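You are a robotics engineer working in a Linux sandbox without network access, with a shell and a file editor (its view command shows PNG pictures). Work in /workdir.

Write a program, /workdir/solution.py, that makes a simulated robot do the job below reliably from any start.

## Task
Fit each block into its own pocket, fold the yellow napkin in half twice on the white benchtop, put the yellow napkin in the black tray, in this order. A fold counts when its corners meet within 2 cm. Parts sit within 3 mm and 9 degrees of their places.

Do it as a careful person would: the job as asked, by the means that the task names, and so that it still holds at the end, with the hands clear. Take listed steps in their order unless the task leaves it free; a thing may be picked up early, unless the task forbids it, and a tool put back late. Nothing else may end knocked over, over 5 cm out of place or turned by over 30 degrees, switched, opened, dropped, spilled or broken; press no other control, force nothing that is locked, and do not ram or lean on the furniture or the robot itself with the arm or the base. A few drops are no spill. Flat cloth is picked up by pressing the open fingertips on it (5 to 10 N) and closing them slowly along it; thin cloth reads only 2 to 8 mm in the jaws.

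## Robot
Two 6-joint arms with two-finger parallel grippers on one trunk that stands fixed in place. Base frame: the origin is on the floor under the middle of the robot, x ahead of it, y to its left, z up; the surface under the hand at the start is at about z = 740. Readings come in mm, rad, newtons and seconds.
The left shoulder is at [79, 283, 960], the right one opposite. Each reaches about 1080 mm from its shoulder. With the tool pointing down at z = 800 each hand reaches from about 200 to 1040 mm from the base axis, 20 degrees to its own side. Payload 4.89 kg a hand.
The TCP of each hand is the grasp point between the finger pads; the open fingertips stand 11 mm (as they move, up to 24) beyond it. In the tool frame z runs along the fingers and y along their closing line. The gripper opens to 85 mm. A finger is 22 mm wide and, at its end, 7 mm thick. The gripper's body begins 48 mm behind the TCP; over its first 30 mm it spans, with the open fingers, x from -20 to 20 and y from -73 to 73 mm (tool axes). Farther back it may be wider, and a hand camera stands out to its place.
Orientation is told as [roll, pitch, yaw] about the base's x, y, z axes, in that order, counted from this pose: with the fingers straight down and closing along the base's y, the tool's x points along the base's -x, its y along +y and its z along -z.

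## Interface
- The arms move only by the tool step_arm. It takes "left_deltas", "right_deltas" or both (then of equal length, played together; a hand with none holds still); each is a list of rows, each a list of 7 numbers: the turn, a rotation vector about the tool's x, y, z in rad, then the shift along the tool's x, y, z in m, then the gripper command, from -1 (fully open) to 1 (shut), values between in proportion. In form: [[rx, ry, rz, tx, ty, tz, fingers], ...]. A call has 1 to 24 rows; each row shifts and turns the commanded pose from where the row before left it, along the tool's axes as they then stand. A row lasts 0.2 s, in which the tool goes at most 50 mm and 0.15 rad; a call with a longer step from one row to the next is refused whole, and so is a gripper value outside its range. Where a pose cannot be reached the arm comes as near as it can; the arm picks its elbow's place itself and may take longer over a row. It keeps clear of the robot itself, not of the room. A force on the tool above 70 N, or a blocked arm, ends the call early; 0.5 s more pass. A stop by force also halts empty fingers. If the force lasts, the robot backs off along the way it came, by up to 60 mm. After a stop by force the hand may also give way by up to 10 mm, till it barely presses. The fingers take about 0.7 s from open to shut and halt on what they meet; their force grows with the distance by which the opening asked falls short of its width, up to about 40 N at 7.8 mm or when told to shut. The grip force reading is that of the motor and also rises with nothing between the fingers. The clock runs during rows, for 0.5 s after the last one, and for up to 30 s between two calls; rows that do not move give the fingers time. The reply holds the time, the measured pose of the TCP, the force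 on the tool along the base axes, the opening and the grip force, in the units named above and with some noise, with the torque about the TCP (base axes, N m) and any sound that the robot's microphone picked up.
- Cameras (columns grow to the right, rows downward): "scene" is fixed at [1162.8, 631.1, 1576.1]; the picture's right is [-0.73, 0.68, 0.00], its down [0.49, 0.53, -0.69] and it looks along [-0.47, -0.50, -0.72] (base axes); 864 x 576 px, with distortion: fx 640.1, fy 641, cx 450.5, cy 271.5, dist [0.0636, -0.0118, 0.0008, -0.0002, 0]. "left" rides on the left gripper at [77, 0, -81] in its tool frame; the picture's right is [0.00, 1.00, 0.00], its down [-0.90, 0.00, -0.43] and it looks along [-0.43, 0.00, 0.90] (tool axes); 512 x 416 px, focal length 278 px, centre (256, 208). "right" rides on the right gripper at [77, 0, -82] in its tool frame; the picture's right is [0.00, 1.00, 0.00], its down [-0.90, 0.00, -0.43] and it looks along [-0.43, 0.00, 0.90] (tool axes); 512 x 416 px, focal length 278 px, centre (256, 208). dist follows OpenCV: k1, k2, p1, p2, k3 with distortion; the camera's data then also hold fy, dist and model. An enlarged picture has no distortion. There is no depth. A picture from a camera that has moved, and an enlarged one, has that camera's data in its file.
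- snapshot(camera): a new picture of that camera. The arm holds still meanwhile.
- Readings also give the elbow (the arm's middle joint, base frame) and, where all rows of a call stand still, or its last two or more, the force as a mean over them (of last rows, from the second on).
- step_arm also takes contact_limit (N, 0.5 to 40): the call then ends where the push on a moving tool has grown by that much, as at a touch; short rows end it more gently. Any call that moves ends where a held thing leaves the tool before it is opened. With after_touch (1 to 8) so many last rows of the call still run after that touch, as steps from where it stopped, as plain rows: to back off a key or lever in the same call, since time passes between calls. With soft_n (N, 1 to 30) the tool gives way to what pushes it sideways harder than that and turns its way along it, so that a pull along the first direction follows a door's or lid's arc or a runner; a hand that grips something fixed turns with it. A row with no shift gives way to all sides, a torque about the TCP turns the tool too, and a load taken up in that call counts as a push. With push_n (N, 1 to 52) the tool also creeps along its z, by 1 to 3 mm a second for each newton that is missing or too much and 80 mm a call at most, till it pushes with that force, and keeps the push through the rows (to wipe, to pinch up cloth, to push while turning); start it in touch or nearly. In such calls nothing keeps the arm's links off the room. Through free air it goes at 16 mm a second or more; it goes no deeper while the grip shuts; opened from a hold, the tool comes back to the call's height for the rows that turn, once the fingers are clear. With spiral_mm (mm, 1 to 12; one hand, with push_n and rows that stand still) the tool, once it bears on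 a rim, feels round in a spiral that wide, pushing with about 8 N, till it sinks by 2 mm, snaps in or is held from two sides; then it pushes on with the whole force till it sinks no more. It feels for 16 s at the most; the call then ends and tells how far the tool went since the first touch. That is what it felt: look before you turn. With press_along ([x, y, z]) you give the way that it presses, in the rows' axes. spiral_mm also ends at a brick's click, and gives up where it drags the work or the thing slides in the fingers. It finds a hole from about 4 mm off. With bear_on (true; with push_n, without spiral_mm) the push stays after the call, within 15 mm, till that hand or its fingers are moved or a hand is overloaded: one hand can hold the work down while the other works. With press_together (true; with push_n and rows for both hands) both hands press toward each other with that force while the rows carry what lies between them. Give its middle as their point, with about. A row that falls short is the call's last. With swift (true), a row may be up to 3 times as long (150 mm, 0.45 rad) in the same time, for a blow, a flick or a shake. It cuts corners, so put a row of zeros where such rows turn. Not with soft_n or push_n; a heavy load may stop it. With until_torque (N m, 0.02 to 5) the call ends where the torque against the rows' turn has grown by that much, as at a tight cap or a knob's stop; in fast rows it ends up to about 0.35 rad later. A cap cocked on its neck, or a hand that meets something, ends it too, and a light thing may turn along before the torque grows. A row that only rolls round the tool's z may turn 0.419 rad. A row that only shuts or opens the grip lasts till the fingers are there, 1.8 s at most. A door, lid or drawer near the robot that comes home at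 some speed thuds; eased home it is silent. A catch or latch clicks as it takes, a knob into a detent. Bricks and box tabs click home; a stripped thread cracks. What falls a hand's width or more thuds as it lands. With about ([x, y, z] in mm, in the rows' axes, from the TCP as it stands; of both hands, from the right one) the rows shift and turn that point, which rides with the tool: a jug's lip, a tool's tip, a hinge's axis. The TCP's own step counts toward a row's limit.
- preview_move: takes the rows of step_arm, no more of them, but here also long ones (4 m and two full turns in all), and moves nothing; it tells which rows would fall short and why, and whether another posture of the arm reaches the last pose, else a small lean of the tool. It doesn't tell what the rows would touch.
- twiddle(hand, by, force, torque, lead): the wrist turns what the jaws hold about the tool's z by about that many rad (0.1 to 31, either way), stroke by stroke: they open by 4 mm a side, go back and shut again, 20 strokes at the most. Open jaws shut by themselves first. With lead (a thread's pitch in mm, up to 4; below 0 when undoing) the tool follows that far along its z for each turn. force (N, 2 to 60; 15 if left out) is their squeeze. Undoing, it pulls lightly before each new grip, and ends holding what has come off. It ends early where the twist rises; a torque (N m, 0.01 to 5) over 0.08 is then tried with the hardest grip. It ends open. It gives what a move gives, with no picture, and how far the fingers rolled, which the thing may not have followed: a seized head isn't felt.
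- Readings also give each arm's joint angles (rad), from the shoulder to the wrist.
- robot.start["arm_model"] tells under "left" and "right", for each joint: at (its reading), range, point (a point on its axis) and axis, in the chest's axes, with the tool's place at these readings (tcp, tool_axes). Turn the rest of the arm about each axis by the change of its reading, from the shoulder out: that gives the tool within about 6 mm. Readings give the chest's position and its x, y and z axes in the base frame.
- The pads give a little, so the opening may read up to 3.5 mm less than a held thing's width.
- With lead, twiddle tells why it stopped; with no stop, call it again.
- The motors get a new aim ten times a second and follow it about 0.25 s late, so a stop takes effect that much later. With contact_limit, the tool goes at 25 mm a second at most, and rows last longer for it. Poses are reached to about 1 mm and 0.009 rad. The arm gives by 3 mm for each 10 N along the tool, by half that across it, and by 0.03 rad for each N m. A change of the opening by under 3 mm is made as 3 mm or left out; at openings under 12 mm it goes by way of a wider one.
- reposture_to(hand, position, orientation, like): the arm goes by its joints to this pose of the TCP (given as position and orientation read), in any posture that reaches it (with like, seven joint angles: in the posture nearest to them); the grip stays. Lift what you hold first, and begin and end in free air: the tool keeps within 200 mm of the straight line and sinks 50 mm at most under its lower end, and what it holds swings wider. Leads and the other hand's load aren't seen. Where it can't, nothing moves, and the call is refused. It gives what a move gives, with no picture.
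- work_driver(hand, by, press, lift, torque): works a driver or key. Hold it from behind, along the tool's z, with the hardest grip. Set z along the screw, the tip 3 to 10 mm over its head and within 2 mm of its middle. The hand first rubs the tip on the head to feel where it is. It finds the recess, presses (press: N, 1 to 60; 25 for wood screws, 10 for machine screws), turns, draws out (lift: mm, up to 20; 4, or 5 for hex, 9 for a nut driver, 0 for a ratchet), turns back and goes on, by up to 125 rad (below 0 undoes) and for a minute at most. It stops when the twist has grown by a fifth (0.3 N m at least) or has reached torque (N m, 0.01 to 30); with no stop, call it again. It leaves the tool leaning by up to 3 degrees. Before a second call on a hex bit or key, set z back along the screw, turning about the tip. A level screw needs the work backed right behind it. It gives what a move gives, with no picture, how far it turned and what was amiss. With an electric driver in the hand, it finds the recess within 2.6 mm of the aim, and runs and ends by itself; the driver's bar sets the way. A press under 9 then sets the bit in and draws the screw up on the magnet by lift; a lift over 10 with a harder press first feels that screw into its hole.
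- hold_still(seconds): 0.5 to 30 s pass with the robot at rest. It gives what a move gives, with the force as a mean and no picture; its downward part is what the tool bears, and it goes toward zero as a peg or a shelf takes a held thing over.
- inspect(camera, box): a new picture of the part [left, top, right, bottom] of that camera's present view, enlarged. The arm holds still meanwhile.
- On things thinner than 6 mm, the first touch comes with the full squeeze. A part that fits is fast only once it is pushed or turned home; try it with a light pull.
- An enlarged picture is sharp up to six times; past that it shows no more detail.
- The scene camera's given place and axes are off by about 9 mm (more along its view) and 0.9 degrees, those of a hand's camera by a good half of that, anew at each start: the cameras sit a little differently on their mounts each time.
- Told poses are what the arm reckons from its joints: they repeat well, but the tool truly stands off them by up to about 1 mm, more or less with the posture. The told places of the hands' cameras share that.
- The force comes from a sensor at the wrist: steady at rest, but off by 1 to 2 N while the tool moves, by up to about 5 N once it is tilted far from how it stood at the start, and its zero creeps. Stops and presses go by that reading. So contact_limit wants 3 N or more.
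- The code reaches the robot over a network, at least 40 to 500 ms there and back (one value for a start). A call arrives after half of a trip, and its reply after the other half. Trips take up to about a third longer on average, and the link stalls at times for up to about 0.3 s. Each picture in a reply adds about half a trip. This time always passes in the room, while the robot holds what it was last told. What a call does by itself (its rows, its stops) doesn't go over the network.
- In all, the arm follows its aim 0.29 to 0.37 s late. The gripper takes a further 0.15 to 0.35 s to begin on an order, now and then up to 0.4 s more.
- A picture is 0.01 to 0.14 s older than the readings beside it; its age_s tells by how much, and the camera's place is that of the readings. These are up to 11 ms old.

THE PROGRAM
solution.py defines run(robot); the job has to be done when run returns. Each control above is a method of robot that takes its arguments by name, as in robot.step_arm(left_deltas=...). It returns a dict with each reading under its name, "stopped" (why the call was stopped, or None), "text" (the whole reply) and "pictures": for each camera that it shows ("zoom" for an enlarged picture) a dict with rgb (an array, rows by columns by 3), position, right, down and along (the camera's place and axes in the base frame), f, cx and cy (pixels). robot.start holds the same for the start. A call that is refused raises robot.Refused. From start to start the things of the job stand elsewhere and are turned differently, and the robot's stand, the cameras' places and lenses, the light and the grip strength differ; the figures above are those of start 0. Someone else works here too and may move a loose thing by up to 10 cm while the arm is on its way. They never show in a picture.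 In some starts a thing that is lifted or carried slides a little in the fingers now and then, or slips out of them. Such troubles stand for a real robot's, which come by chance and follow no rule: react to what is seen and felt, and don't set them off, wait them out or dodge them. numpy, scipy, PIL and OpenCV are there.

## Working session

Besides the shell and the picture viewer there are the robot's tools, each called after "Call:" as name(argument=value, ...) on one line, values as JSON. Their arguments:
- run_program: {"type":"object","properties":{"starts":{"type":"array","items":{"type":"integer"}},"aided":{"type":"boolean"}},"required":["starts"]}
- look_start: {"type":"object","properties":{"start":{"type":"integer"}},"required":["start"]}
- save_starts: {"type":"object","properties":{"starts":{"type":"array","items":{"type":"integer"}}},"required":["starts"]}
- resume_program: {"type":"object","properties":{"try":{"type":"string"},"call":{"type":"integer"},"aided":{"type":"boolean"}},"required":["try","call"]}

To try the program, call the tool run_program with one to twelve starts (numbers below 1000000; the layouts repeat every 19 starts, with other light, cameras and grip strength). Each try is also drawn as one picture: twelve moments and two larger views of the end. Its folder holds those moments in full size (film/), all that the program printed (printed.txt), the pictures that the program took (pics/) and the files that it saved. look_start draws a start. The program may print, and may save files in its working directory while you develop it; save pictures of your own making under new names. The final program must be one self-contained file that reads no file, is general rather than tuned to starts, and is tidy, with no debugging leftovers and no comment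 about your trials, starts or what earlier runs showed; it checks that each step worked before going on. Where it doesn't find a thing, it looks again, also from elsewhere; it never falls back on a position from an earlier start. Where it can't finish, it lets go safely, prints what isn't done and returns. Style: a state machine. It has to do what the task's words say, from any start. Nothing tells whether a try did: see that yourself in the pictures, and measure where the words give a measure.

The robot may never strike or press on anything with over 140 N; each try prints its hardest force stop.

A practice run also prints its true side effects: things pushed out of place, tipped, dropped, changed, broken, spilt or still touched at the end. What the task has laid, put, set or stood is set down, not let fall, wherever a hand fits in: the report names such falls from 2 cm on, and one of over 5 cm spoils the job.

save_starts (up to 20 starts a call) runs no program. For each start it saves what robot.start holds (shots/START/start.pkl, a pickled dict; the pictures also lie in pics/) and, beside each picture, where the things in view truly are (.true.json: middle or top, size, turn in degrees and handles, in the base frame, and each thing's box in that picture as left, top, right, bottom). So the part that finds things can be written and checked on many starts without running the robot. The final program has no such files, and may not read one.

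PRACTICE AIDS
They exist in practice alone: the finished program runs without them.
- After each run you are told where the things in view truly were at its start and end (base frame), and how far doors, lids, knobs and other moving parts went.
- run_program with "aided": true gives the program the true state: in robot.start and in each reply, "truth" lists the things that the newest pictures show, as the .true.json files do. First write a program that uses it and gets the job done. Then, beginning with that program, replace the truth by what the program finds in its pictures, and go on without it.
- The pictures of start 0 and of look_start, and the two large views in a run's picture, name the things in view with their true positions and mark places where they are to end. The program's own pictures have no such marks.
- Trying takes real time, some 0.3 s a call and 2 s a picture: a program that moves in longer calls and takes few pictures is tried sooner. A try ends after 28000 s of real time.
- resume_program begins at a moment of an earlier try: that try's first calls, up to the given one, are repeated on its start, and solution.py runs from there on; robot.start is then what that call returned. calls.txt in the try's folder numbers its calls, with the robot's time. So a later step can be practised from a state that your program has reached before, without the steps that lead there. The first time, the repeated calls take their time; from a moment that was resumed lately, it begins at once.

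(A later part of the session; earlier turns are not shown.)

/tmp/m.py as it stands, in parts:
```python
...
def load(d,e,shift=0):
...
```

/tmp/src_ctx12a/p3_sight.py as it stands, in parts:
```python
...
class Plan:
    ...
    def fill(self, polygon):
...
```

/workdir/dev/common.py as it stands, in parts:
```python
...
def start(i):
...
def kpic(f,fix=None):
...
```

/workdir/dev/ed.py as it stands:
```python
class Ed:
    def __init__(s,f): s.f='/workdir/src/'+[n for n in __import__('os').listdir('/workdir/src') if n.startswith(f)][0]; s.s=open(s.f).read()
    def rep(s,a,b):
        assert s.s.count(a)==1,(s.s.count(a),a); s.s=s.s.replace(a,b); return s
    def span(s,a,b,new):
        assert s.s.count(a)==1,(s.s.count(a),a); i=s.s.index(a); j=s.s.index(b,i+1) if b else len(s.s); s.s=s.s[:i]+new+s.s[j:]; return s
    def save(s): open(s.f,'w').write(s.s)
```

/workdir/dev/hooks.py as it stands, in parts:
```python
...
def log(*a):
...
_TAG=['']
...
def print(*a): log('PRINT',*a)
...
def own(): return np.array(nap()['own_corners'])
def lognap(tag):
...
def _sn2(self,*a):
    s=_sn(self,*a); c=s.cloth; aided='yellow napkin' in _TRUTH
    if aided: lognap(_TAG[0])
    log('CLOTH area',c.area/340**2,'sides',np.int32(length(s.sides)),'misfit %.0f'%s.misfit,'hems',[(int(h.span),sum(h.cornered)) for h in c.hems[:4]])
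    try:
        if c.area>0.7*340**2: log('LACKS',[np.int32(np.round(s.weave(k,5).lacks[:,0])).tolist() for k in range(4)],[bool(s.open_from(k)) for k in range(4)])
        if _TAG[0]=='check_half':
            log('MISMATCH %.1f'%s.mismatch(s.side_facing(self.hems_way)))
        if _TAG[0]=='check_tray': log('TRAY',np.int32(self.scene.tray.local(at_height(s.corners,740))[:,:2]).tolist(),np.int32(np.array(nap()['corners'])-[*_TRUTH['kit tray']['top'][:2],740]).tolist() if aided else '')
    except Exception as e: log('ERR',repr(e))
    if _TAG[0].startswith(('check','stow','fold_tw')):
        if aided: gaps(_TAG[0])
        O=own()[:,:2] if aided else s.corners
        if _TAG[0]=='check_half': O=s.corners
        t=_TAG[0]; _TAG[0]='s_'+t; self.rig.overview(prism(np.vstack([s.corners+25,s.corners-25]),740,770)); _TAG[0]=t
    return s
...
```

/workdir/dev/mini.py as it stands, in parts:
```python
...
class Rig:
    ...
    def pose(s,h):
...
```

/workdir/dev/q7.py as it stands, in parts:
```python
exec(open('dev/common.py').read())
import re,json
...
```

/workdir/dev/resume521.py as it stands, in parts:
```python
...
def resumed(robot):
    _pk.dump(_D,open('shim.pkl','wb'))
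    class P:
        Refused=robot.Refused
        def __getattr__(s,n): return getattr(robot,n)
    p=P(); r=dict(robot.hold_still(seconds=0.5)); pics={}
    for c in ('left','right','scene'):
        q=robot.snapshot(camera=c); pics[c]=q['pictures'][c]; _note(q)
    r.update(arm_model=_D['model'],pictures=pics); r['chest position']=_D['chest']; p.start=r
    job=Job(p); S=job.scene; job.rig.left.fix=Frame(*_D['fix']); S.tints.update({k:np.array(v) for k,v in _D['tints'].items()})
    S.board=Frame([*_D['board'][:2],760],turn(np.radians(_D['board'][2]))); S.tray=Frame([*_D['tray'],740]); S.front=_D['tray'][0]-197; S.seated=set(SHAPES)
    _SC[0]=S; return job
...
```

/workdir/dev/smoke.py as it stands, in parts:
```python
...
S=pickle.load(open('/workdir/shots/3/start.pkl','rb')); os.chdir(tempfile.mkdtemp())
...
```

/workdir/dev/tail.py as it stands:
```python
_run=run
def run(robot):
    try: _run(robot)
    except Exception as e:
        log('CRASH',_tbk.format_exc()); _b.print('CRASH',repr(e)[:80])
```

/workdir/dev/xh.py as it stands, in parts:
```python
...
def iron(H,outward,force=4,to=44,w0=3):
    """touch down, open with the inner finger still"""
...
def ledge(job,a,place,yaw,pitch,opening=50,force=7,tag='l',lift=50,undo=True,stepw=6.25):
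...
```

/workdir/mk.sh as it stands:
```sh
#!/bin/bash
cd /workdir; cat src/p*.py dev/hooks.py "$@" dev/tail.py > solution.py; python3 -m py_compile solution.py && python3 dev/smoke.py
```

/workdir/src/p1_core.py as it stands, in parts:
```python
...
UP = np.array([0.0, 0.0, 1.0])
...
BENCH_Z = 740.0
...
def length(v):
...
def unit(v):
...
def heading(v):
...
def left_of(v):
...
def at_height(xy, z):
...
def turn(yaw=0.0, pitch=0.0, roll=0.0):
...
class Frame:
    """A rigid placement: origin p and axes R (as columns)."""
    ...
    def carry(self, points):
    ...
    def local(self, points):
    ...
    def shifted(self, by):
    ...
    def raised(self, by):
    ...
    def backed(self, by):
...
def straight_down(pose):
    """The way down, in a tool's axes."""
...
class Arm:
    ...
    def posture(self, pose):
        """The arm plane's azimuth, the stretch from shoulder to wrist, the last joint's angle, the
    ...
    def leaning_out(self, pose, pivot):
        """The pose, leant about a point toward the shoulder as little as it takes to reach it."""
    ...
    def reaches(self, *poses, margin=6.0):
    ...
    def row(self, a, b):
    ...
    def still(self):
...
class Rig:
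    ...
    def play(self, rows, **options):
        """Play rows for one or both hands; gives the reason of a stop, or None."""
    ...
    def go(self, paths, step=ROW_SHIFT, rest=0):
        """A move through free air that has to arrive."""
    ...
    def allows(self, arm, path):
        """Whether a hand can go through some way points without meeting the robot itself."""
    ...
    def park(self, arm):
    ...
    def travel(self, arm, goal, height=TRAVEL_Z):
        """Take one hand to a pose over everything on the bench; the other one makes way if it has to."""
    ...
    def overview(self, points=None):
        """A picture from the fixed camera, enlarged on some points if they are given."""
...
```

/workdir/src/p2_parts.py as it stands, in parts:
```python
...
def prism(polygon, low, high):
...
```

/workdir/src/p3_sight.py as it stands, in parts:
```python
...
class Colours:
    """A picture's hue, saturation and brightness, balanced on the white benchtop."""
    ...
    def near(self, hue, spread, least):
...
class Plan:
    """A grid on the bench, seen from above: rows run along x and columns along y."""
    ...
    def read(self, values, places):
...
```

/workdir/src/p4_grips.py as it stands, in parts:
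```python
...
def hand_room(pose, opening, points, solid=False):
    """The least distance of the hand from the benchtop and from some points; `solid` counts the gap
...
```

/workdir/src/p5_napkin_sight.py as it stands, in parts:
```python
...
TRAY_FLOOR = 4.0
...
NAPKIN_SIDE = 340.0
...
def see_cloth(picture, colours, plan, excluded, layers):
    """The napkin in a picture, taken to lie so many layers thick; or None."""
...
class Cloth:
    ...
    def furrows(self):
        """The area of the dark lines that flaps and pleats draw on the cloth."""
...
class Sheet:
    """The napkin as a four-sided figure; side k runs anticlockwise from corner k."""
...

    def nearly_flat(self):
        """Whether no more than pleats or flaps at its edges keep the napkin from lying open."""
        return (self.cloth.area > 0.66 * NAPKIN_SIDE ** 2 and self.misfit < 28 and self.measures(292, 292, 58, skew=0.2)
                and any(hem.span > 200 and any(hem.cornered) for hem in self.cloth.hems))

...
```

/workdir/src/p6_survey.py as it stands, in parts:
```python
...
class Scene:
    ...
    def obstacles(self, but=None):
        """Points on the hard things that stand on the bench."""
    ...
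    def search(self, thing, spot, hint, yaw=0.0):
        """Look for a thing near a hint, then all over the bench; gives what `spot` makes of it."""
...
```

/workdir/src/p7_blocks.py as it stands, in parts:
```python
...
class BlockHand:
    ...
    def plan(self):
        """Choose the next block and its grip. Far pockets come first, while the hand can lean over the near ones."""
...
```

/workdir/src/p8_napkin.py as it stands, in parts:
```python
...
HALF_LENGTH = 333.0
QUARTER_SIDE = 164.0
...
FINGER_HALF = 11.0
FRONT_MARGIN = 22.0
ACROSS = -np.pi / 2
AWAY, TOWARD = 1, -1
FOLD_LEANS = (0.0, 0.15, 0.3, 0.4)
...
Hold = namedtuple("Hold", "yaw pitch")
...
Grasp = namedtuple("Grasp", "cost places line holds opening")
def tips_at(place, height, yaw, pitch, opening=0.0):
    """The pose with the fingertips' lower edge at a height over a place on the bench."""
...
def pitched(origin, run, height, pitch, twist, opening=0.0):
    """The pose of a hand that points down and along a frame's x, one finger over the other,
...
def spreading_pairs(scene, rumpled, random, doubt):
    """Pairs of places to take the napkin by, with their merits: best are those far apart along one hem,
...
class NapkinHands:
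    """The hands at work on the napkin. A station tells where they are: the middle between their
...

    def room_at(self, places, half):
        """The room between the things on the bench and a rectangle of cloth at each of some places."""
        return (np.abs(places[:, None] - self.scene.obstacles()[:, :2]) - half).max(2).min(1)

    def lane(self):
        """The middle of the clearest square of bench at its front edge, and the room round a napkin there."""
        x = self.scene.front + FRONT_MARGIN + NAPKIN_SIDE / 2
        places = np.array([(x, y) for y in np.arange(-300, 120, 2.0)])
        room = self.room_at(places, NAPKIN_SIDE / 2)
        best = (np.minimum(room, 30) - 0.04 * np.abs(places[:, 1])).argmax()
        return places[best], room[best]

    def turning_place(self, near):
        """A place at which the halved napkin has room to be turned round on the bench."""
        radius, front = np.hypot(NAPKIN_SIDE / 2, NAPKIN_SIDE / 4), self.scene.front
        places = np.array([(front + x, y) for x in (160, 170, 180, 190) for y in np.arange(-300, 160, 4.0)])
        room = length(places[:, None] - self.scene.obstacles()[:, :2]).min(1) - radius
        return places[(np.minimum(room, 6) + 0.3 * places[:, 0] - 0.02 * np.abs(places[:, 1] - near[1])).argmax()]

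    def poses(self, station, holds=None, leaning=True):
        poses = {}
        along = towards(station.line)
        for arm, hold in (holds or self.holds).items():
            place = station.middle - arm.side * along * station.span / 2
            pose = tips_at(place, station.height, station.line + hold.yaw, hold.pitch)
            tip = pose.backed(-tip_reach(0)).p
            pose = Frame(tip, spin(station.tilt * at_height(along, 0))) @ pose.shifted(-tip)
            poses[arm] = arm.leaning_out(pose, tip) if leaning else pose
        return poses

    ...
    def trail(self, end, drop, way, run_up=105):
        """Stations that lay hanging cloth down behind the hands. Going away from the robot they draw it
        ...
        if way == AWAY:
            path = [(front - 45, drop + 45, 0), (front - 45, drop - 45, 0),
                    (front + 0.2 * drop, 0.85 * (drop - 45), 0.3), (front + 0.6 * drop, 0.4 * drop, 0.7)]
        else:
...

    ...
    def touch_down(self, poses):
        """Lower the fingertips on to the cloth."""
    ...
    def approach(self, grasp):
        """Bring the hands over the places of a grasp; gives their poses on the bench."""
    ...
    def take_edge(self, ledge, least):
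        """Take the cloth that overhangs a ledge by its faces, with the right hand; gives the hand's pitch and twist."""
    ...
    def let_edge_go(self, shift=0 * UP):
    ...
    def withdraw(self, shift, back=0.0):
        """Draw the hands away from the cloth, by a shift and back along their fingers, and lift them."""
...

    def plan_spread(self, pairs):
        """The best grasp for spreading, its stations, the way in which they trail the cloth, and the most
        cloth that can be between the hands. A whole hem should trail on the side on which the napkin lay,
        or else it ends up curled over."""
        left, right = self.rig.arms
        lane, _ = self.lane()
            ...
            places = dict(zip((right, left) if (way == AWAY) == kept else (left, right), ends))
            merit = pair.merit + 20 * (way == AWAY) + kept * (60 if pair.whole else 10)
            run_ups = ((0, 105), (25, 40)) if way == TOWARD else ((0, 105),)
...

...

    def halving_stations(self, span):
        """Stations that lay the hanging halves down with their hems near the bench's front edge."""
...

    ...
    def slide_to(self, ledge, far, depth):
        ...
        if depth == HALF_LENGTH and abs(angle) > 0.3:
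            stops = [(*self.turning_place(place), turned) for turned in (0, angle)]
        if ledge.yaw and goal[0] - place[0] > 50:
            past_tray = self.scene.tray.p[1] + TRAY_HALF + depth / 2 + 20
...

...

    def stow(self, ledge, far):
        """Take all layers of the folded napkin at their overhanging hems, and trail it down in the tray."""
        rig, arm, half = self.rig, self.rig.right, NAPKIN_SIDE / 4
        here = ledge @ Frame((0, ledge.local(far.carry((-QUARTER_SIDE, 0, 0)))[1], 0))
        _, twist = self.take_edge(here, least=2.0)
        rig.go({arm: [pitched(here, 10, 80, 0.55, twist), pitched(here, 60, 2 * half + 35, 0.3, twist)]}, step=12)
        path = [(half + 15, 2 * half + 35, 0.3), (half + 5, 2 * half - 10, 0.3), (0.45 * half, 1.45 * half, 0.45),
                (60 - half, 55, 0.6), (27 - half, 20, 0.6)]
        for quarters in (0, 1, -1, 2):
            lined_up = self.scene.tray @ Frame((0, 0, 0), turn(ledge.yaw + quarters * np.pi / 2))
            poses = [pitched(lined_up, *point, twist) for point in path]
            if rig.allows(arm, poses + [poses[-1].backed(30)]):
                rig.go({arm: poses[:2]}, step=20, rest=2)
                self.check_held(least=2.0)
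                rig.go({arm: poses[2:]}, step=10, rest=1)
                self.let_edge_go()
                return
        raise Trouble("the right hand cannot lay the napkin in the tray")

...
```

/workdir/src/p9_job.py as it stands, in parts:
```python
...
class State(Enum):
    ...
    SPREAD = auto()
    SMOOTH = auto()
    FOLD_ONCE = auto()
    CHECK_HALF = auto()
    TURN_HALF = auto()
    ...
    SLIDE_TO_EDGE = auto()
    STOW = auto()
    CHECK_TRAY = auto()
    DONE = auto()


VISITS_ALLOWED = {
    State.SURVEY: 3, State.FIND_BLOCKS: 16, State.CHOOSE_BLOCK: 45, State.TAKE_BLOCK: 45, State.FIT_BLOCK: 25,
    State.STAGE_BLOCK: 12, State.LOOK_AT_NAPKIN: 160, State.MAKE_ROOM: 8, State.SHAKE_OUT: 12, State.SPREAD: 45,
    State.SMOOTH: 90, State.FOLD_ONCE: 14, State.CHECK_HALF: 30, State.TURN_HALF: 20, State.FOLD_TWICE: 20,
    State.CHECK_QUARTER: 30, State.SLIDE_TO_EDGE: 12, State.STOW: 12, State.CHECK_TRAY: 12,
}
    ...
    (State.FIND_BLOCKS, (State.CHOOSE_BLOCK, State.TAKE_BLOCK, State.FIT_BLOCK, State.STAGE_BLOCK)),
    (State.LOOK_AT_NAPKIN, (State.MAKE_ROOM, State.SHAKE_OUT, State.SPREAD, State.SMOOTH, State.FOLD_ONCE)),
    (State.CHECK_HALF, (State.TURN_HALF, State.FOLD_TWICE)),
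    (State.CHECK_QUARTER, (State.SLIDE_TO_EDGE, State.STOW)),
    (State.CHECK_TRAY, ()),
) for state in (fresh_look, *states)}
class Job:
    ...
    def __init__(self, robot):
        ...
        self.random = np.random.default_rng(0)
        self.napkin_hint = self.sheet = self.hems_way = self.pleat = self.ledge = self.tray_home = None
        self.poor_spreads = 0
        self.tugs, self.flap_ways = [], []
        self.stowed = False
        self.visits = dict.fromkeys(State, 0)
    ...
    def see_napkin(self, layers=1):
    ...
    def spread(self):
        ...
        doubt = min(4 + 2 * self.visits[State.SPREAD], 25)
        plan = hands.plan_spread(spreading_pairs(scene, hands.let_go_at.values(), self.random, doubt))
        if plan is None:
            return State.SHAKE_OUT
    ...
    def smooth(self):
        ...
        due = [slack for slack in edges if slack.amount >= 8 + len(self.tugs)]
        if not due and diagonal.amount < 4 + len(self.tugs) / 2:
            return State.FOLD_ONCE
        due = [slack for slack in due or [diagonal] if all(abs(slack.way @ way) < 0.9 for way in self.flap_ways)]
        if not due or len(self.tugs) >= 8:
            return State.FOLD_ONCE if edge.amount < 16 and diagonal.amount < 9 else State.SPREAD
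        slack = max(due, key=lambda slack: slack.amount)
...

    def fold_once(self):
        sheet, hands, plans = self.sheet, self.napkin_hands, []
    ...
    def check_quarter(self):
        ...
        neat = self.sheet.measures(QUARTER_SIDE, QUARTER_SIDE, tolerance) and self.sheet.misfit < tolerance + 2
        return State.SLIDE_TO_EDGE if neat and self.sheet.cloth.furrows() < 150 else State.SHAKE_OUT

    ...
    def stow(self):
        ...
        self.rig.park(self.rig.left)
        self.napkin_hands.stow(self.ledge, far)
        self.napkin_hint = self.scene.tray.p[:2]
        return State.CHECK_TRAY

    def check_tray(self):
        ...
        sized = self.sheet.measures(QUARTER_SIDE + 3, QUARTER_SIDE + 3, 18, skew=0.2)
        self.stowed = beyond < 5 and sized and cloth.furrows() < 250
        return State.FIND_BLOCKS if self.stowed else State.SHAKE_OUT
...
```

```bash
cd /workdir && ls dev | tr '\n' ' '; ls shots | tr '\n' ' '; grep -l "_D=" dev/*; sed -n 255,262p runs/086_start111/calls.txt | cut -c1-200;  sed -n 244,250p runs/086_start109/calls.txt | cut -c1-200; grep "^\[258 \|^\[247 " runs/086_start111/log.txt runs/086_start109/log.txt | cut -c1-260
```

```text
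L.sh a1.py a2.py a3.py a4.py a5.py a6.py a7.py a8.py b1.py c.sh c1.py common.py crop.py e1.py e2.py e3.py ed.py f1.py f2.sh g1.py g2.py g3.py hooks.py last.py lay.py lg.sh mini.py moves.py n1.py n2.py nh.py pc.py ph.py pr.py pv.py pw.py q1.py q2.py q3.py q4.py q5.py q6.py q7.py res.py resume.py resume521.py s1.py seq.py sh.py show.py smoke.py t1.py t2.py t3.py t4.py t5.py t6.py t7.py t8.py t9.py tail.py u1.py u2.py u3.py u3b.py u4.py u5.py u6.py u7.py v1.py v2.py v3.py v4.py v5.py var.py w1.py w2.py w3.py w4.py w5.py w6.py x1.py x2.py x3.py x4.py x5.py x6.py x7.py x8.py x9.py xh.py y1.py y2.py y3.py z1.py z2.py z3.py z4.py 0 1 10 11 12 13 14 15 16 17 18 2 3 4 5 6 7 8 9 dev/res.py
dev/resume.py
dev/resume521.py
255 509.6 s step_arm
256 512.6 s step_arm
257 512.9 s snapshot
258 513.7 s inspect
259 514.8 s preview_move
260 519.2 s step_arm
261 520.9 s step_arm
262 523.6 s step_arm
244 396.6 s snapshot
245 398.8 s step_arm
246 398.9 s snapshot
247 399.2 s inspect
248 399.8 s preview_move
249 404.1 s step_arm
250 405.7 s step_arm
runs/086_start111/log.txt:[247 487s/669]   pic left look_at_napkin
runs/086_start111/log.txt:[247 487s/669] NAP look_at_napkin [[927, 83, 753], [608, 86, 751], [601, -239, 758], [921, -228, 751]] open 0.98 top 758.0
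runs/086_start111/log.txt:[247 487s/669] CLOTH area 0.93 sides [327, 330, 327, 330] misfit 7 hems [(330, 2), (327, 2), (322, 2), (317, 2)]
runs/086_start111/log.txt:[247 487s/669] LACKS [[3, 5, 5, 3, 2], [2, 1, 2, 2, 3], [5, 1, 1, 1, 2], [7, 2, 2, 2, 6]] [True, True, True, True]
runs/086_start111/log.txt:[247 487s/669] SLACK [[4, 6, 8, 7], [8, -8]]
runs/086_start111/log.txt:[247 487s/669] STATE smooth 
runs/086_start111/log.txt:[247 487s/669] TUG by 15 r ('l', [625.0, 62.0], [0.0, -0.0]) ('r', [902.0, -211.0], [3.14, -0.0])
runs/086_start111/log.txt:[258 513s/697]   pic left look_at_napkin
runs/086_start111/log.txt:[258 513s/697] NAP look_at_napkin [[929, 81, 753], [609, 85, 751], [605, -244, 757], [928, -237, 750]] open 1.0 top 757.0
runs/086_start111/log.txt:[258 513s/697] CLOTH area 0.95 sides [330, 333, 333, 330] misfit 7 hems [(340, 2), (330, 2), (325, 2), (322, 2)]
runs/086_start111/log.txt:[258 513s/697] LACKS [[3, 5, 4, 3, 2], [1, 1, 3, 2, 2], [1, 0, 1, 3, 1], [6, 2, 4, 3, 4]] [True, True, True, True]
runs/086_start111/log.txt:[258 513s/697] SLACK [[0, 0, 1, 5], [2, -2]]
runs/086_start111/log.txt:[258 513s/697] STATE smooth 
runs/086_start111/log.txt:[258 513s/697] STATE fold_once 
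runs/086_start111/log.txt:[258 513s/697] PINCH line -0.01 cost 0.00 ('l', [770.0, 70.0], [0.0, -0.0], 'corner at 159') ('r', [768.0, -226.0], [3.14, -0.0], 'corner at 160')
runs/086_start109/log.txt:[247 399s/578]   pic left look_at_napkin
runs/086_start109/log.txt:[247 399s/578] NAP look_at_napkin [[613, 62, 741], [580, -267, 741], [914, -293, 741], [927, 18, 741]] open 0.99 top 753.0
runs/086_start109/log.txt:[247 399s/578] CLOTH area 0.95 sides [328, 333, 330, 331] misfit 20 hems [(350, 2), (315, 1), (312, 1), (272, 1)]
runs/086_start109/log.txt:[247 399s/578] LACKS [[19, 3, 4, 3, 1], [1, 0, 2, 1, 0], [2, 3, 5, 4, 0], [4, 3, 2, 3, 4]] [False, False, True, True]
runs/086_start109/log.txt:[247 399s/578] SLACK [[-16, 2, 0, 2], [2, -2]]
runs/086_start109/log.txt:[247 399s/578] STATE smooth 
runs/086_start109/log.txt:[247 399s/578] STATE fold_once 
runs/086_start109/log.txt:[247 399s/579] PINCH line -0.09 cost 0.00 ('l', [775.0, 29.0], [0.0, -0.0], 'corner at 152') ('r', [749.0, -269.0], [3.14, -0.0], 'corner at 167')
runs/086_start109/log.txt:[258 429s/642]   step_arm 2 {'contact_limit': 3.5} l p[522.6, 33.7, 958.9] a[-1.573, -0.005, 0.002] f[0.7, -1.9, 0.2] t0.10 w2.0 r p[523.3, -273.3, 960.0] a[1.573, -0.007, 0.002] f[0.2, 2.5, -0.1] t-0.02 w2.4 stopped in row 2 (left ha
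runs/086_start109/log.txt:[258 429s/642] TAUT 306.71
```

Call:
save_starts(starts=[109,111])

```text
shots/109: start.pkl, pics/000_scene.true.json, pics/000_right.true.json, pics/000_left.true.json
shots/111: start.pkl, pics/000_scene.true.json, pics/000_right.true.json, pics/000_left.true.json
```

```bash
cd /workdir && cp -r src /tmp/src_ctx13a && python3 - <<'E'
exec(open('dev/ed.py').read())
e=Ed('p8')
e.rep('FRONT_MARGIN = 22.0\n','FRONT_MARGIN = 22.0\nTOWARD_CORNER = 30.0\n')
e.span('    def room_at(self, places, half):','    def lane(self):','''    def room_at(self, places, half, yaw=0.0):
        """The room between the things on the bench and a rectangle of cloth at each of some places."""
        offsets = (places[:, None] - self.scene.obstacles()[:, :2]) @ turn(yaw)[:2, :2]
        return (np.abs(offsets) - half).max(2).min(1)

''')
e.span('    def turning_place(self, near):','    def poses(self, station','''    def turning_leg(self, near, yaw, angle):
        """Two places between which the halved napkin has room to be turned by an angle. It is drawn on
        meanwhile, or else the end that trails would kink."""
        x, aside, y = np.array(list(product((160, 175, 190), (0, 30, 60), np.arange(-300, 160, 5.0)))).T
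        first, last = np.c_[0 * x + 108, y - aside] + (self.scene.front, 0), np.c_[x + self.scene.front, y]
        room = np.min([self.room_at(first + share * (last - first), (HALF_LENGTH / 2, QUARTER_SIDE / 2),
                                    yaw + share * angle) for share in np.linspace(0, 1, 7)], 0)
        best = (np.minimum(room, 8) + 0.3 * x + 0.06 * aside - 0.02 * np.abs(first[:, 1] - near[1])).argmax()
        return first[best], last[best]

''')
e.rep('''            stops = [(*self.turning_place(place), turned) for turned in (0, angle)]
''','''            stops = [(*stop, turned) for stop, turned in zip(self.turning_leg(place, far.yaw, angle), (0, angle))]
''')
e.rep('''(front - 45, drop - 45, 0),
                    (front + 0.2 * drop, 0.85 * (drop - 45), 0.3), (front + 0.6 * drop, 0.4 * drop, 0.7)]''','''(front - 45, drop - 45, 0.7),
                    (front + 0.2 * drop, 0.85 * (drop - 45), 0.7), (front + 0.6 * drop, 0.4 * drop, 0.7)]''')
e.span('    def stow(self, ledge, far):','                rig.go({arm: poses[:2]}, step=20, rest=2)','''    def stow(self, ledge, far):
        """Take all layers of the folded napkin at their overhanging hems, and trail it down in the tray.
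        The grip is off the middle so that the loose corners cannot flop; the hanging napkin swings in under it."""
        rig, arm, half = self.rig, self.rig.right, NAPKIN_SIDE / 4
        here = ledge @ Frame((0, ledge.local(far.carry((-QUARTER_SIDE, TOWARD_CORNER, 0)))[1], 0))
        _, twist = self.take_edge(here, least=2.0)
        rig.go({arm: [pitched(here, 10, 80, 0.55, twist), pitched(here, 60, 2 * half + 35, 0.3, twist)]}, step=12)
        path = [(0, half + 15, 2 * half + 35, 0.3), (0, half + 5, 2 * half - 10, 0.3),
                (0.4, 0.45 * half, 1.45 * half, 0.45), (0.9, 60 - half, 55, 0.6), (1, 27 - half, 20, 0.6)]
        for quarters in (0, 1, -1, 2):
            lined_up = self.scene.tray @ Frame((0, 0, 0), turn(ledge.yaw + quarters * np.pi / 2))
            poses = [pitched(lined_up @ Frame((0, share * TOWARD_CORNER, 0)), *point, twist) for share, *point in path]
            if rig.allows(arm, poses + [poses[-1].backed(30)]):
''')
e.save()
e=Ed('p9')
e.rep('furrows() < 150','furrows() < 40'); e.rep('furrows() < 250','furrows() < 60'); e.save()
E
cat > dev/mkres.py <<'E'
# python3 dev/mkres.py RUN START CALL -> dev/res_START.py
exec(open('dev/common.py').read())
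run,st,call=map(int,sys.argv[1:4]); S=pickle.load(open(f'shots/{st}/start.pkl','rb')); _,T=start(st)
fs=[f for f in sorted(glob.glob(f'runs/{run:03d}_start{st}/k/*.pkl')) if int(f[-7:-4])<=call]; tints={}
for f in fs:
    k=pickle.load(open(f,'rb')); T.update({t['name']:t for t in k['truth'] or []})
    if k['tint'] is not None: tints[k['camera']]=np.array(k['tint']).tolist()
b=T[[n for n in T if 'board' in n][0]]; tr=[t for n,t in T.items() if 'tray' in n][0]; tr0=[t for n,t in start(st)[1].items() if 'tray' in n][0]
D=dict(model=S['arm_model'],chest=S['chest position'],fix=[np.array(x).tolist() for x in k['fix']['left']],tints=tints,board=[*b['centre'][:2],b['yaw']],tray=list(tr['top'][:2]))
src=open('dev/resume521.py').read().split('\n',1)[1].replace("_D['tray'][0]-197",str(tr0['top'][0]-197))
open(f'dev/res_{st}.py','w').write('_D='+repr(json.loads(json.dumps(D,default=lambda a:np.array(a).tolist())))+'\n'+src); print(D['board'],D['tray'],tr0['top'])
E
python3 dev/mkres.py 86 111 258; python3 dev/mkres.py 86 109 247
cat > dev/i1.py <<'E'
def run(robot):
    job=resumed(robot); S,H,rig=job.scene,job.napkin_hands,job.rig; _TAG[0]='pat'
    sheet=job.see_napkin(); O=own(); rig.park(rig.left); arm=rig.right; mid=O[:,:2].mean(0)
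    def look(tag):
        rig.overview(prism(np.vstack([O[:,:2]+20,O[:,:2]-20]),740,770)); lognap(tag)
    def pat(c,inset,force,rows,drag=0):
        out=unit(O[c,:2]-mid); place=O[c,:2]-inset*out; line=heading(out)%np.pi-np.pi/2
        poses=H.approach(Grasp(0,{arm:place},line,{arm:Hold(0.,0.)},0.0)); H.touch_down(poses)
        r=[arm.still()]*rows+[arm.row(arm.pose,arm.pose.shifted(at_height(out*3,0)))]*(drag//3)
        rig.play({arm:r},push_n=force,press_along=straight_down(arm.pose)); H.withdraw(20*UP); look('pat c%d in%d f%d r%d d%d'%(c,inset,force,rows,drag))
    pat(2,8,12,4); pat(2,20,12,4); pat(2,14,30,20); pat(1,12,30,6); pat(1,24,30,6); pat(3,12,8,3)
E
./mk.sh dev/res_111.py dev/i1.py; awk 'length>120' src/*.py
```

```text
[983.0, 211.0, -166.0] [770.0, -385.0] [770.0, -385.0, 744.0]
[857.0, 168.0, -88.0] [770.0, -485.0] [770.0, -485.0, 744.0]
smoke ok
```

Call:
resume_program(try="086_start111", call=258, aided=true)

```text
start 111: the program ran to its end; ended at 600 s after 48 calls; force stops 0; side effects: none; picture: runs/088_start111/film.png
truly, at the start (base frame, mm): block board middle [984.0, 212.0, 750.0], turned -167.0 degrees; square block middle [639.0, 424.0, 761.0], turned 31.0 degrees; round block middle [780.0, 490.0, 761.0], turned -23.0 degrees; hexagonal block middle [709.0, 484.0, 761.0], turned -105.0 degrees; triangular block middle [677.0, 184.0, 761.0], turned 51.0 degrees; oblong block middle [797.0, 103.0, 761.0], turned -97.0 degrees; half-round block middle [652.0, 88.0, 761.0], turned 31.0 degrees; pentagonal block middle [782.0, 328.0, 761.0], turned 129.0 degrees; oval block middle [671.0, 347.0, 761.0], turned 4.0 degrees; trapezoid block middle [696.0, 249.0, 761.0], turned -75.0 degrees; yellow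 napkin middle [874.0, -107.0, 759.0], its own corners [[879.0, -15.0, 741.0], [828.0, -71.0, 741.0], [921.0, -231.0, 741.0], [940.0, -30.0, 741.0]], 30% lying open; white benchtop top [925.0, -50.0, 740.0], turned -90.0 degrees; kit tray top [770.0, -385.0, 744.0], turned -90.0 degrees
truly, at the end (base frame, mm): block board middle [983.0, 211.0, 750.0], turned -166.0 degrees; square block middle [1050.0, 170.0, 768.0], turned 14.0 degrees; round block middle [997.0, 157.0, 768.0], turned -29.0 degrees; hexagonal block middle [942.0, 143.0, 768.0], turned -106.0 degrees; triangular block middle [1033.0, 226.0, 768.0], turned 73.0 degrees; oblong block middle [983.0, 211.0, 768.0], turned -166.0 degrees; half-round block middle [929.0, 197.0, 768.0], turned -167.0 degrees; pentagonal block middle [1023.0, 278.0, 768.0], turned 121.0 degrees; oval block middle [970.0, 266.0, 768.0], turned 13.0 degrees; trapezoid block middle [915.0, 252.0, 768.0], turned -166.0 degrees; yellow napkin middle [769.0, -79.0, 741.0], its own corners [[929.0, 81.0, 753.0], [607.0, 87.0, 747.0], [601.0, -246.0, 743.0], [928.0, -237.0, 750.0]], 100% lying open; white benchtop top [925.0, -50.0, 740.0], turned -90.0 degrees; kit tray top [770.0, -385.0, 744.0], turned -90.0 degrees; black tray middle [770.0, -385.0, 755.0], turned -90.0 degrees
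```

```bash
cd /workdir && grep "NAP\|push_n\|CRASH" runs/088_start111/log.txt | cut -c1-220; python3 dev/sh.py 3 500 88_111 pat x
```

```text
[7 523s/565] NAP pat [[929, 81, 753], [609, 85, 751], [605, -244, 757], [928, -237, 750]] open 1.0 top 757.0
[12 539s/578]   step_arm 4 {'push_n': 12, 'press_along': [-0.0, -0.0019999986666669333, 0.9999980000006666]} r p[611.1, -237.9, 765.3] a[-0.782, -0.002, 0.002] f[-1.8, -0.3, 10.2] t0.12 w0.0
[14 541s/582] NAP pat c2 in8 f12 r4 d0 [[929, 81, 753], [609, 85, 751], [600, -247, 745], [928, -237, 750]] open 1.0 top 753.0
[18 549s/591]   step_arm 4 {'push_n': 12, 'press_along': [-0.0, -0.0019999986666669333, 0.9999980000006666]} r p[619.2, -230.1, 764.9] a[-0.782, -0.0, -0.004] f[-1.6, 0.1, 10.0] t0.03 w0.0
[20 551s/595] NAP pat c2 in20 f12 r4 d0 [[929, 81, 753], [609, 85, 751], [601, -247, 743], [928, -237, 750]] open 1.0 top 753.0
[24 562s/612]   step_arm 20 {'push_n': 30, 'press_along': [-0.0019999986666669333, -0.0, 0.9999980000006666]} r p[615.7, -234.1, 765.0] a[-0.773, -0.002, 0.003] f[-5.8, 0.0, 28.1] t0.13 w0.0
[26 564s/616] NAP pat c2 in14 f30 r20 d0 [[929, 81, 753], [609, 84, 751], [601, -247, 743], [928, -237, 750]] open 1.0 top 753.0
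[30 575s/626]   step_arm 6 {'push_n': 30, 'press_along': [-0.0019999986666669333, -0.0, 0.9999980000006666]} r p[618.6, 77.6, 764.9] a[0.771, -0.002, 0.0] f[-4.4, -3.6, 23.9] t-0.03 w0.0
[32 577s/630] NAP pat c1 in12 f30 r6 d0 [[929, 81, 753], [607, 88, 747], [601, -246, 743], [928, -237, 750]] open 1.0 top 753.0
[36 586s/638]   step_arm 6 {'push_n': 30, 'press_along': [0.003999989333341867, -0.0, 0.9999920000106667]} r p[626.2, 68.0, 764.9] a[0.772, -0.005, -0.002] f[-4.1, -3.1, 23.6] t-0.02 w0.0
[38 588s/643] NAP pat c1 in24 f30 r6 d0 [[929, 81, 753], [607, 87, 747], [601, -246, 743], [928, -237, 750]] open 1.0 top 753.0
[42 597s/653]   step_arm 3 {'push_n': 8, 'press_along': [0.004999979166692708, -0.0, 0.9999875000260416]} r p[919.7, -228.0, 765.0] a[0.8, -0.005, -0.002] f[-1.2, -0.2, 6.8] t-0.04 w0.0
[44 599s/658] NAP pat c3 in12 f8 r3 d0 [[929, 81, 753], [607, 87, 747], [601, -246, 743], [928, -237, 750]] open 1.0 top 753.0
```

```bash
cd /workdir && python3 - <<'E'
exec(open('dev/ed.py').read())
e=Ed('p5')
e.rep('''    def nearly_flat(self):''','''    def tips(self):
        """The corners, each with the way that leads out of it."""
        return [(corner, unit(corner - self.middle)) for corner in self.corners]

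    def dog_ears(self):
        """The tips that the cloth does not fill. The one between the two pale hems always looks a little blunt."""
        runs = np.linspace(0.1, 0.9, 60)[:, None]
        shades = np.array([self.cloth.plan.read(self.cloth.yellow, corner + runs * side + 6 * left_of(unit(side))).mean()
                           for corner, side in zip(self.corners, self.sides)])
        palest = (shades + np.roll(shades, 1)).argmin()
        misses = length(self.cloth.outline[:, None] - self.corners).min(0)
        return [tip for k, tip in enumerate(self.tips()) if misses[k] > (15 if k == palest else 8.5)]

    def nearly_flat(self):''')
e.save()
E
cat > dev/q8.py <<'E'
exec(open('dev/common.py').read())
import re,json
def naps(L,tag): return [(int(m[1]),i,np.array(json.loads(m[2]))) for i,l in enumerate(L) for m in [re.search(r'^\[(\d+).*NAP '+tag+r' (\[\[.*\]\])',l)] if m]
for d in sorted(glob.glob('runs/08[16]_start*')):
    L=open(d+'/log.txt').read().split('\n'); F=naps(L,'look_at_napkin')
    for m,j,P in F:
        if not any('STATE fold_once' in l for l in L[j:j+7]): continue
        p,k=kpic(f'{d}/k/{m:03d}.pkl'); C=Colours(p,k['tint']); mid=P[:,:2].mean(0); plan=Plan(mid-230,mid+230,1.25)
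        c=see_cloth(p,C,plan,np.zeros(p.hand.shape,bool),1); s=Sheet(c)
        idx=length(P[:,None,:2]-s.corners).argmin(1); miss=length(c.outline[:,None]-s.corners).min(0)[idx]
        ears=[int(length(P[:,:2]-t[0]).argmin()) for t in s.dog_ears()]
        print(d[14:],m,np.int32(length(s.sides)).min(),'ears',ears,' '.join('[z%2d off%2d see%2d]'%(P[q,2]-740,length(P[q,:2]-s.corners[idx[q]]),miss[q]) for q in range(4)))
E
python3 dev/q8.py
```

```text
76 731 324 ears [] [z 1 off 2 see 9] [z 1 off 3 see 1] [z 1 off 2 see 2] [z 5 off 5 see 2]
77 279 327 ears [] [z 1 off 4 see 9] [z 1 off 3 see 2] [z 3 off 3 see 0] [z 1 off 3 see 0]
78 373 329 ears [1, 3] [z 4 off 4 see 8] [z 1 off21 see13] [z 5 off 4 see 3] [z15 off16 see 9]
78 575 362 ears [1, 2, 0] [z 1 off21 see25] [z17 off22 see11] [z 1 off48 see49] [z 1 off67 see 1]
78 716 323 ears [3] [z 1 off 9 see 6] [z15 off 5 see 3] [z 1 off 6 see 5] [z 1 off22 see13]
81 563 323 ears [1] [z 1 off 3 see 9] [z11 off17 see 9] [z 1 off 4 see 3] [z 3 off 4 see 1]
81 656 328 ears [1] [z 1 off 2 see 8] [z16 off27 see17] [z 1 off 2 see 4] [z 4 off 4 see 0]
82 455 326 ears [] [z34 off21 see 1] [z 5 off 3 see 3] [z 1 off 0 see 3] [z 3 off 1 see 0]
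82 651 326 ears [1] [z 1 off 1 see 5] [z 1 off17 see19] [z 1 off 2 see 5] [z 5 off 2 see 2]
82 815 305 ears [] [z 1 off21 see 0] [z 6 off24 see 0] [z 1 off 3 see 5] [z 1 off 1 see 3]
83 308 363 ears [1, 2, 0] [z 1 off46 see47] [z 1 off 7 see 8] [z 1 off25 see26] [z 4 off53 see 0]
83 597 329 ears [2] [z 9 off 5 see 6] [z 1 off 2 see 1] [z 7 off20 see21] [z 1 off47 see 1]
83 801 341 ears [1, 3, 2] [z 6 off338 see 6] [z 3 off 6 see 6] [z 4 off 7 see 8] [z 1 off152 see89]
84 367 329 ears [] [z 1 off 1 see 6] [z 1 off 6 see 3] [z 4 off 3 see 1] [z 5 off 1 see 1]
84 696 321 ears [] [z 1 off 9 see 8] [z11 off 2 see 1] [z 1 off 1 see 4] [z 2 off 6 see 5]
86 494 366 ears [0, 3, 1] [z 1 off 4 see12] [z 9 off35 see34] [z 1 off54 see 1] [z 1 off36 see37]
87 409 324 ears [] [z 1 off 4 see 6] [z 3 off 7 see 2] [z 1 off 6 see 6] [z 1 off 1 see 1]
87 654 327 ears [] [z 1 off 4 see 1] [z 5 off 1 see 2] [z 1 off 3 see 2] [z 5 off 4 see 2]
89 701 329 ears [] [z 1 off 1 see 7] [z 4 off 3 see 0] [z 9 off 1 see 1] [z 1 off 2 see 2]
94 426 320 ears [3] [z 1 off 4 see 9] [z 1 off 4 see 2] [z 2 off 2 see 1] [z 1 off11 see 9]
100 351 276 ears [2] [z 1 off57 see 0] [z 1 off 2 see 1] [z 1 off35 see35] [z 7 off71 see 8]
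100 459 325 ears [] [z 1 off 3 see 6] [z 1 off 3 see 1] [z 1 off 6 see 4] [z 7 off 4 see 1]
100 677 326 ears [1] [z 5 off 3 see 5] [z 9 off14 see10] [z 2 off 3 see 3] [z14 off 3 see 0]
102 307 334 ears [0, 0, 2] [z 1 off 2 see 8] [z 1 off333 see 8] [z 4 off190 see131] [z13 off 3 see 6]
103 433 330 ears [] [z 1 off 5 see 5] [z 2 off 6 see 5] [z 3 off 2 see 3] [z 1 off 0 see 2]
103 603 325 ears [] [z 2 off 3 see10] [z 1 off 4 see 1] [z 3 off 9 see 4] [z 1 off 6 see 3]
106 414 324 ears [1] [z 2 off 6 see 7] [z 1 off17 see11] [z11 off 3 see 1] [z 1 off 5 see 2]
106 623 322 ears [1] [z 1 off 4 see 9] [z 1 off21 see13] [z 6 off 4 see 0] [z 6 off 1 see 1]
108 386 325 ears [] [z 1 off 4 see11] [z 1 off 3 see 1] [z 4 off 7 see 0] [z 7 off 2 see 2]
108 537 317 ears [] [z 1 off14 see 4] [z 1 off 1 see 2] [z 1 off 3 see 6] [z 1 off 3 see 3]
109 247 328 ears [3] [z 1 off 3 see 7] [z 1 off 4 see 1] [z 1 off 9 see 6] [z 1 off18 see11]
109 526 322 ears [3] [z 1 off13 see 2] [z 1 off 6 see 2] [z 3 off 2 see 2] [z 1 off14 see11]
111 258 330 ears [] [z13 off 8 see 8] [z11 off 6 see 3] [z17 off 4 see 1] [z10 off 9 see 6]
111 491 323 ears [1] [z 2 off 6 see 7] [z12 off14 see 9] [z 3 off 5 see 4] [z10 off 2 see 0]
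113 400 324 ears [] [z 1 off 5 see 7] [z 1 off 3 see 1] [z 4 off 2 see 3] [z 1 off 4 see 0]
113 589 327 ears [] [z 4 off 8 see11] [z 9 off 5 see 5] [z 1 off 3 see 2] [z 8 off 2 see 2]
119 382 323 ears [] [z 8 off 0 see 7] [z 1 off 1 see 2] [z 1 off 2 see 6] [z 2 off 0 see 2]
122 327 327 ears [] [z 1 off 2 see 5] [z 1 off 5 see 4] [z 1 off 2 see 4] [z 3 off 3 see 0]
122 538 322 ears [] [z 3 off 3 see 7] [z13 off 9 see 4] [z 1 off 5 see 5] [z 3 off 2 see 0]
122 657 323 ears [0] [z 1 off19 see18] [z 9 off 1 see 1] [z 1 off 5 see 3] [z 9 off 4 see 1]
95 369 326 ears [3, 0] [z 1 off21 see25] [z 1 off 2 see 0] [z 1 off 3 see 5] [z 1 off102 see28]
95 649 324 ears [1, 2] [z 1 off 9 see 5] [z14 off61 see53] [z 1 off12 see13] [z 1 off 2 see 2]
98 307 332 ears [] [z 1 off 3 see 7] [z 5 off 2 see 1] [z 6 off 0 see 0] [z 1 off 2 see 1]
```

```bash
cd /workdir && grep -n -A14 "^def hand_room" src/p4*.py; python3 - <<'E'
exec(open('dev/ed.py').read())
e=Ed('p5')
e.span('        shades = np.array([self.cloth','        palest =','''        bands = [corner + runs * side + 6 * left_of(unit(side)) for corner, side in zip(self.corners, self.sides)]
        shades = self.cloth.plan.read(self.cloth.yellow, np.array(bands)).mean(1)
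''')
e.save()
e=Ed('p8')
e.rep('def plan_spread(self, pairs):','def plan_spread(self, pairs, turn_over):')
e.rep('''        cloth that can be between the hands. A whole hem should trail on the side on which the napkin lay,
        or else it ends up curled over."""''','''        cloth that can be between the hands. Unless the napkin is to be turned over, a whole hem should trail
        on the side on which it lay, or else it ends up curled over."""''')
e.rep('kept * (60 if pair.whole else 10)','kept * (-300 if turn_over else 60 if pair.whole else 10)')
e.rep('''    def halving_stations(self, span):''','''    def iron(self, corner, out, level=0.0, press=True):
        """Brush a corner of the cloth outward with the shut fingertips, and press its tip flat."""
        rig, obstacles = self.rig, self.scene.obstacles()
        tip = at_height(corner - 4 * out, BENCH_Z + level)
        choices = [(arm, arm.leaning_out(tips_at(tip, level, heading(out) + quarters * np.pi / 2, 0), tip))
                   for arm, quarters in product(rig.arms, (1, -1))]
        choices = [(arm, pose) for arm, pose in choices
                   if arm.reaches(pose, pose.raised(70)) and hand_room(pose.raised(5), 0, obstacles, True) > 3]
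        if choices:
            arm, pose = min(choices, key=lambda choice: choice[1].lean + 0.1 * abs(choice[0].posture(choice[1]).twist)
                            + length(choice[0].base - tip) / 1000)
            inside, arm.order = pose.shifted(at_height(-30 * out, 0)), 0
            rig.travel(arm, inside.raised(70))
            self.holds = {arm: Hold(0.0, 0.0)}
            rig.go({arm: [inside.raised(25), inside.raised(6), pose.raised(6)]}, step=(20, 8, 6))
            if press:
                self.touch_down({arm: pose})
                rig.play({arm: [arm.still()] * 4}, push_n=12, press_along=straight_down(arm.pose))
            self.withdraw(20 * UP)

    def halving_stations(self, span):''')
e.rep('''                self.let_edge_go()
                return
''','''                self.let_edge_go()
                return lined_up.carry((-half, half, 0))[:2]
''')
e.rep('''the hanging napkin swings in under it."""''','''the hanging napkin swings in under it.
        Gives the place of those corners."""''')
e.save()
e=Ed('p9')
e.rep('    SMOOTH = auto()\n','    SMOOTH = auto()\n    IRON = auto()\n')
e.rep('    STOW = auto()\n','    STOW = auto()\n    PAT_DOWN = auto()\n')
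e.span('    State.SMOOTH: 90,','}','''    State.SMOOTH: 90, State.IRON: 18, State.FOLD_ONCE: 14, State.CHECK_HALF: 30, State.TURN_HALF: 20,
    State.FOLD_TWICE: 20, State.CHECK_QUARTER: 30, State.SLIDE_TO_EDGE: 12, State.STOW: 12, State.PAT_DOWN: 12,
    State.CHECK_TRAY: 12,
''')
e.rep('''(State.MAKE_ROOM, State.SHAKE_OUT, State.SPREAD, State.SMOOTH, State.FOLD_ONCE)),''','''(State.MAKE_ROOM, State.SHAKE_OUT, State.SPREAD, State.SMOOTH, State.IRON, State.FOLD_ONCE)),''')
e.rep('(State.CHECK_TRAY, ()),','(State.CHECK_TRAY, (State.PAT_DOWN,)),')
e.rep('self.ledge = self.tray_home = None\n        self.poor_spreads = 0\n        self.tugs, self.flap_ways = [], []','self.ledge = self.tray_home = None\n        self.loose_corners = None\n        self.poor_spreads = self.turn_overs = 0\n        self.tugs, self.flap_ways, self.tucks = [], [], []')
e.rep('''        plan = hands.plan_spread(spreading_pairs(scene, hands.let_go_at.values(), self.random, doubt))
''','''        tucks, self.tucks = self.tucks, []
        pairs = spreading_pairs(scene, tucks or hands.let_go_at.values(), self.random, doubt)
        plan = hands.plan_spread(pairs, turn_over=bool(tucks))
''')
e.rep('''len(self.tugs) / 2:
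            return State.FOLD_ONCE''','''len(self.tugs) / 2:
            return State.IRON''')
e.rep('return State.FOLD_ONCE if edge.amount','return State.IRON if edge.amount')
e.rep('''    def fold_once(self):''','''    def iron(self):
        """Brush out dog-ears and press the corners flat. A dog-ear that stays is tucked under, and has to come on top."""
        ears = self.sheet.dog_ears()
        for corner, out in ears:
            self.napkin_hands.iron(corner, out, press=False)
        if ears and self.see_napkin().dog_ears() and self.turn_overs < 4:
            self.tucks = [corner for corner, _ in self.sheet.dog_ears()]
            self.turn_overs += 1
            return State.SPREAD
        for corner, out in self.sheet.tips():
            self.napkin_hands.iron(corner, out)
        self.see_napkin()
        return State.FOLD_ONCE

    def fold_once(self):''')
e.rep('''        self.napkin_hands.stow(self.ledge, far)
        self.napkin_hint = self.scene.tray.p[:2]
        return State.CHECK_TRAY
''','''        self.loose_corners = self.napkin_hands.stow(self.ledge, far)
        self.napkin_hint = self.scene.tray.p[:2]
        return State.PAT_DOWN

    def pat_down(self):
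        corner, out = min(self.see_napkin(4).tips(), key=lambda tip: length(tip[0] - self.loose_corners))
        self.rig.park(self.rig.left)
        self.napkin_hands.iron(corner, out, TRAY_FLOOR + 5)
        return State.CHECK_TRAY
''')
e.save()
E
awk 'length>120 {print FILENAME": "$0}' src/*.py
cat >> dev/hooks.py <<'E'
_ir=NapkinHands.iron
def _ir2(self,c,o,level=0.0,press=True):
    log('IRON',c,o,level,press); _ir(self,c,o,level,press)
NapkinHands.iron=_ir2
E
sed -i "s/if _TAG\[0\].startswith(('check','stow','fold_tw')):/if _TAG[0].startswith(('check','stow','fold_tw','pat_d')):/" dev/hooks.py
cat > dev/i2.py <<'E'
def run(robot):
    job=resumed(robot); VISITS_ALLOWED.update({State.SHAKE_OUT:0,State.SPREAD:0,State.FIND_BLOCKS:0}); job.run(State.LOOK_AT_NAPKIN)
E
```

```text
22:def hand_room(pose, opening, points, solid=False):
23-    """The least distance of the hand from the benchtop and from some points; `solid` counts the gap
24-    between the fingers as part of the hand."""
25-    boxes = hand_boxes(opening) + solid * [((-11, 11), (-opening / 2, opening / 2), (-45, tip_reach(opening)))]
26-    boxes = np.sort(np.array(boxes, float), axis=2)
27-    middle, half = boxes.mean(2), (boxes[..., 1] - boxes[..., 0]) / 2
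28-    room = (pose.carry(middle)[:, 2] - half @ np.abs(pose.R[2])).min() - BENCH_Z
29-    near = points[length(points - pose.p) < 190]
30-    if len(near):
31-        beyond = np.abs(pose.local(near)[:, None] - middle) - half
32-        room = min(room, (length(np.maximum(beyond, 0)) + np.minimum(beyond.max(2), 0)).min())
33-    return room
34-
35-
36-def jaws_on(shape, line):
src/p9_job.py:         """Brush out dog-ears and press the corners flat. A dog-ear that stays is tucked under, and has to come on top."""
```

```bash
cd /workdir && python3 - <<'E'
exec(open('dev/ed.py').read())
e=Ed('p9')
e.rep('"""Brush out dog-ears and press the corners flat. A dog-ear that stays is tucked under, and has to come on top."""','''"""Brush out dog-ears and press the corners flat. A dog-ear that stays is tucked under,
        so the napkin is turned over."""''')
e.save()
E
./mk.sh dev/b1.py dev/res_111.py dev/i2.py
```

```text
smoke ok
```

Call:
resume_program(try="086_start111", call=258, aided=true)

```text
start 111: the program ran to its end; ended at 877 s after 154 calls; force stops 0; side effects: none; picture: runs/089_start111/film.png
truly, at the start (base frame, mm): block board middle [984.0, 212.0, 750.0], turned -167.0 degrees; square block middle [639.0, 424.0, 761.0], turned 31.0 degrees; round block middle [780.0, 490.0, 761.0], turned -23.0 degrees; hexagonal block middle [709.0, 484.0, 761.0], turned -105.0 degrees; triangular block middle [677.0, 184.0, 761.0], turned 51.0 degrees; oblong block middle [797.0, 103.0, 761.0], turned -97.0 degrees; half-round block middle [652.0, 88.0, 761.0], turned 31.0 degrees; pentagonal block middle [782.0, 328.0, 761.0], turned 129.0 degrees; oval block middle [671.0, 347.0, 761.0], turned 4.0 degrees; trapezoid block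 middle [696.0, 249.0, 761.0], turned -75.0 degrees; yellow napkin middle [874.0, -107.0, 759.0], its own corners [[879.0, -15.0, 741.0], [828.0, -71.0, 741.0], [921.0, -231.0, 741.0], [940.0, -30.0, 741.0]], 30% lying open; white benchtop top [925.0, -50.0, 740.0], turned -90.0 degrees; kit tray top [770.0, -385.0, 744.0], turned -90.0 degrees
truly, at the end (base frame, mm): block board middle [983.0, 211.0, 750.0], turned -166.0 degrees; square block middle [1050.0, 170.0, 768.0], turned 14.0 degrees; round block middle [997.0, 157.0, 768.0], turned -29.0 degrees; hexagonal block middle [942.0, 143.0, 768.0], turned -106.0 degrees; triangular block middle [1033.0, 226.0, 768.0], turned 73.0 degrees; oblong block middle [983.0, 211.0, 768.0], turned -166.0 degrees; half-round block middle [929.0, 197.0, 768.0], turned -167.0 degrees; pentagonal block middle [1023.0, 278.0, 768.0], turned 121.0 degrees; oval block middle [970.0, 266.0, 768.0], turned 13.0 degrees; trapezoid block middle [915.0, 252.0, 768.0], turned -166.0 degrees; yellow napkin middle [765.0, -378.0, 748.0], its own corners [[680.0, -333.0, 747.0], [687.0, -307.0, 745.0], [680.0, -305.0, 745.0], [680.0, -311.0, 760.0]], 26% lying open; white benchtop top [925.0, -50.0, 740.0], turned -90.0 degrees; kit tray top [770.0, -385.0, 744.0], turned -90.0 degrees
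```

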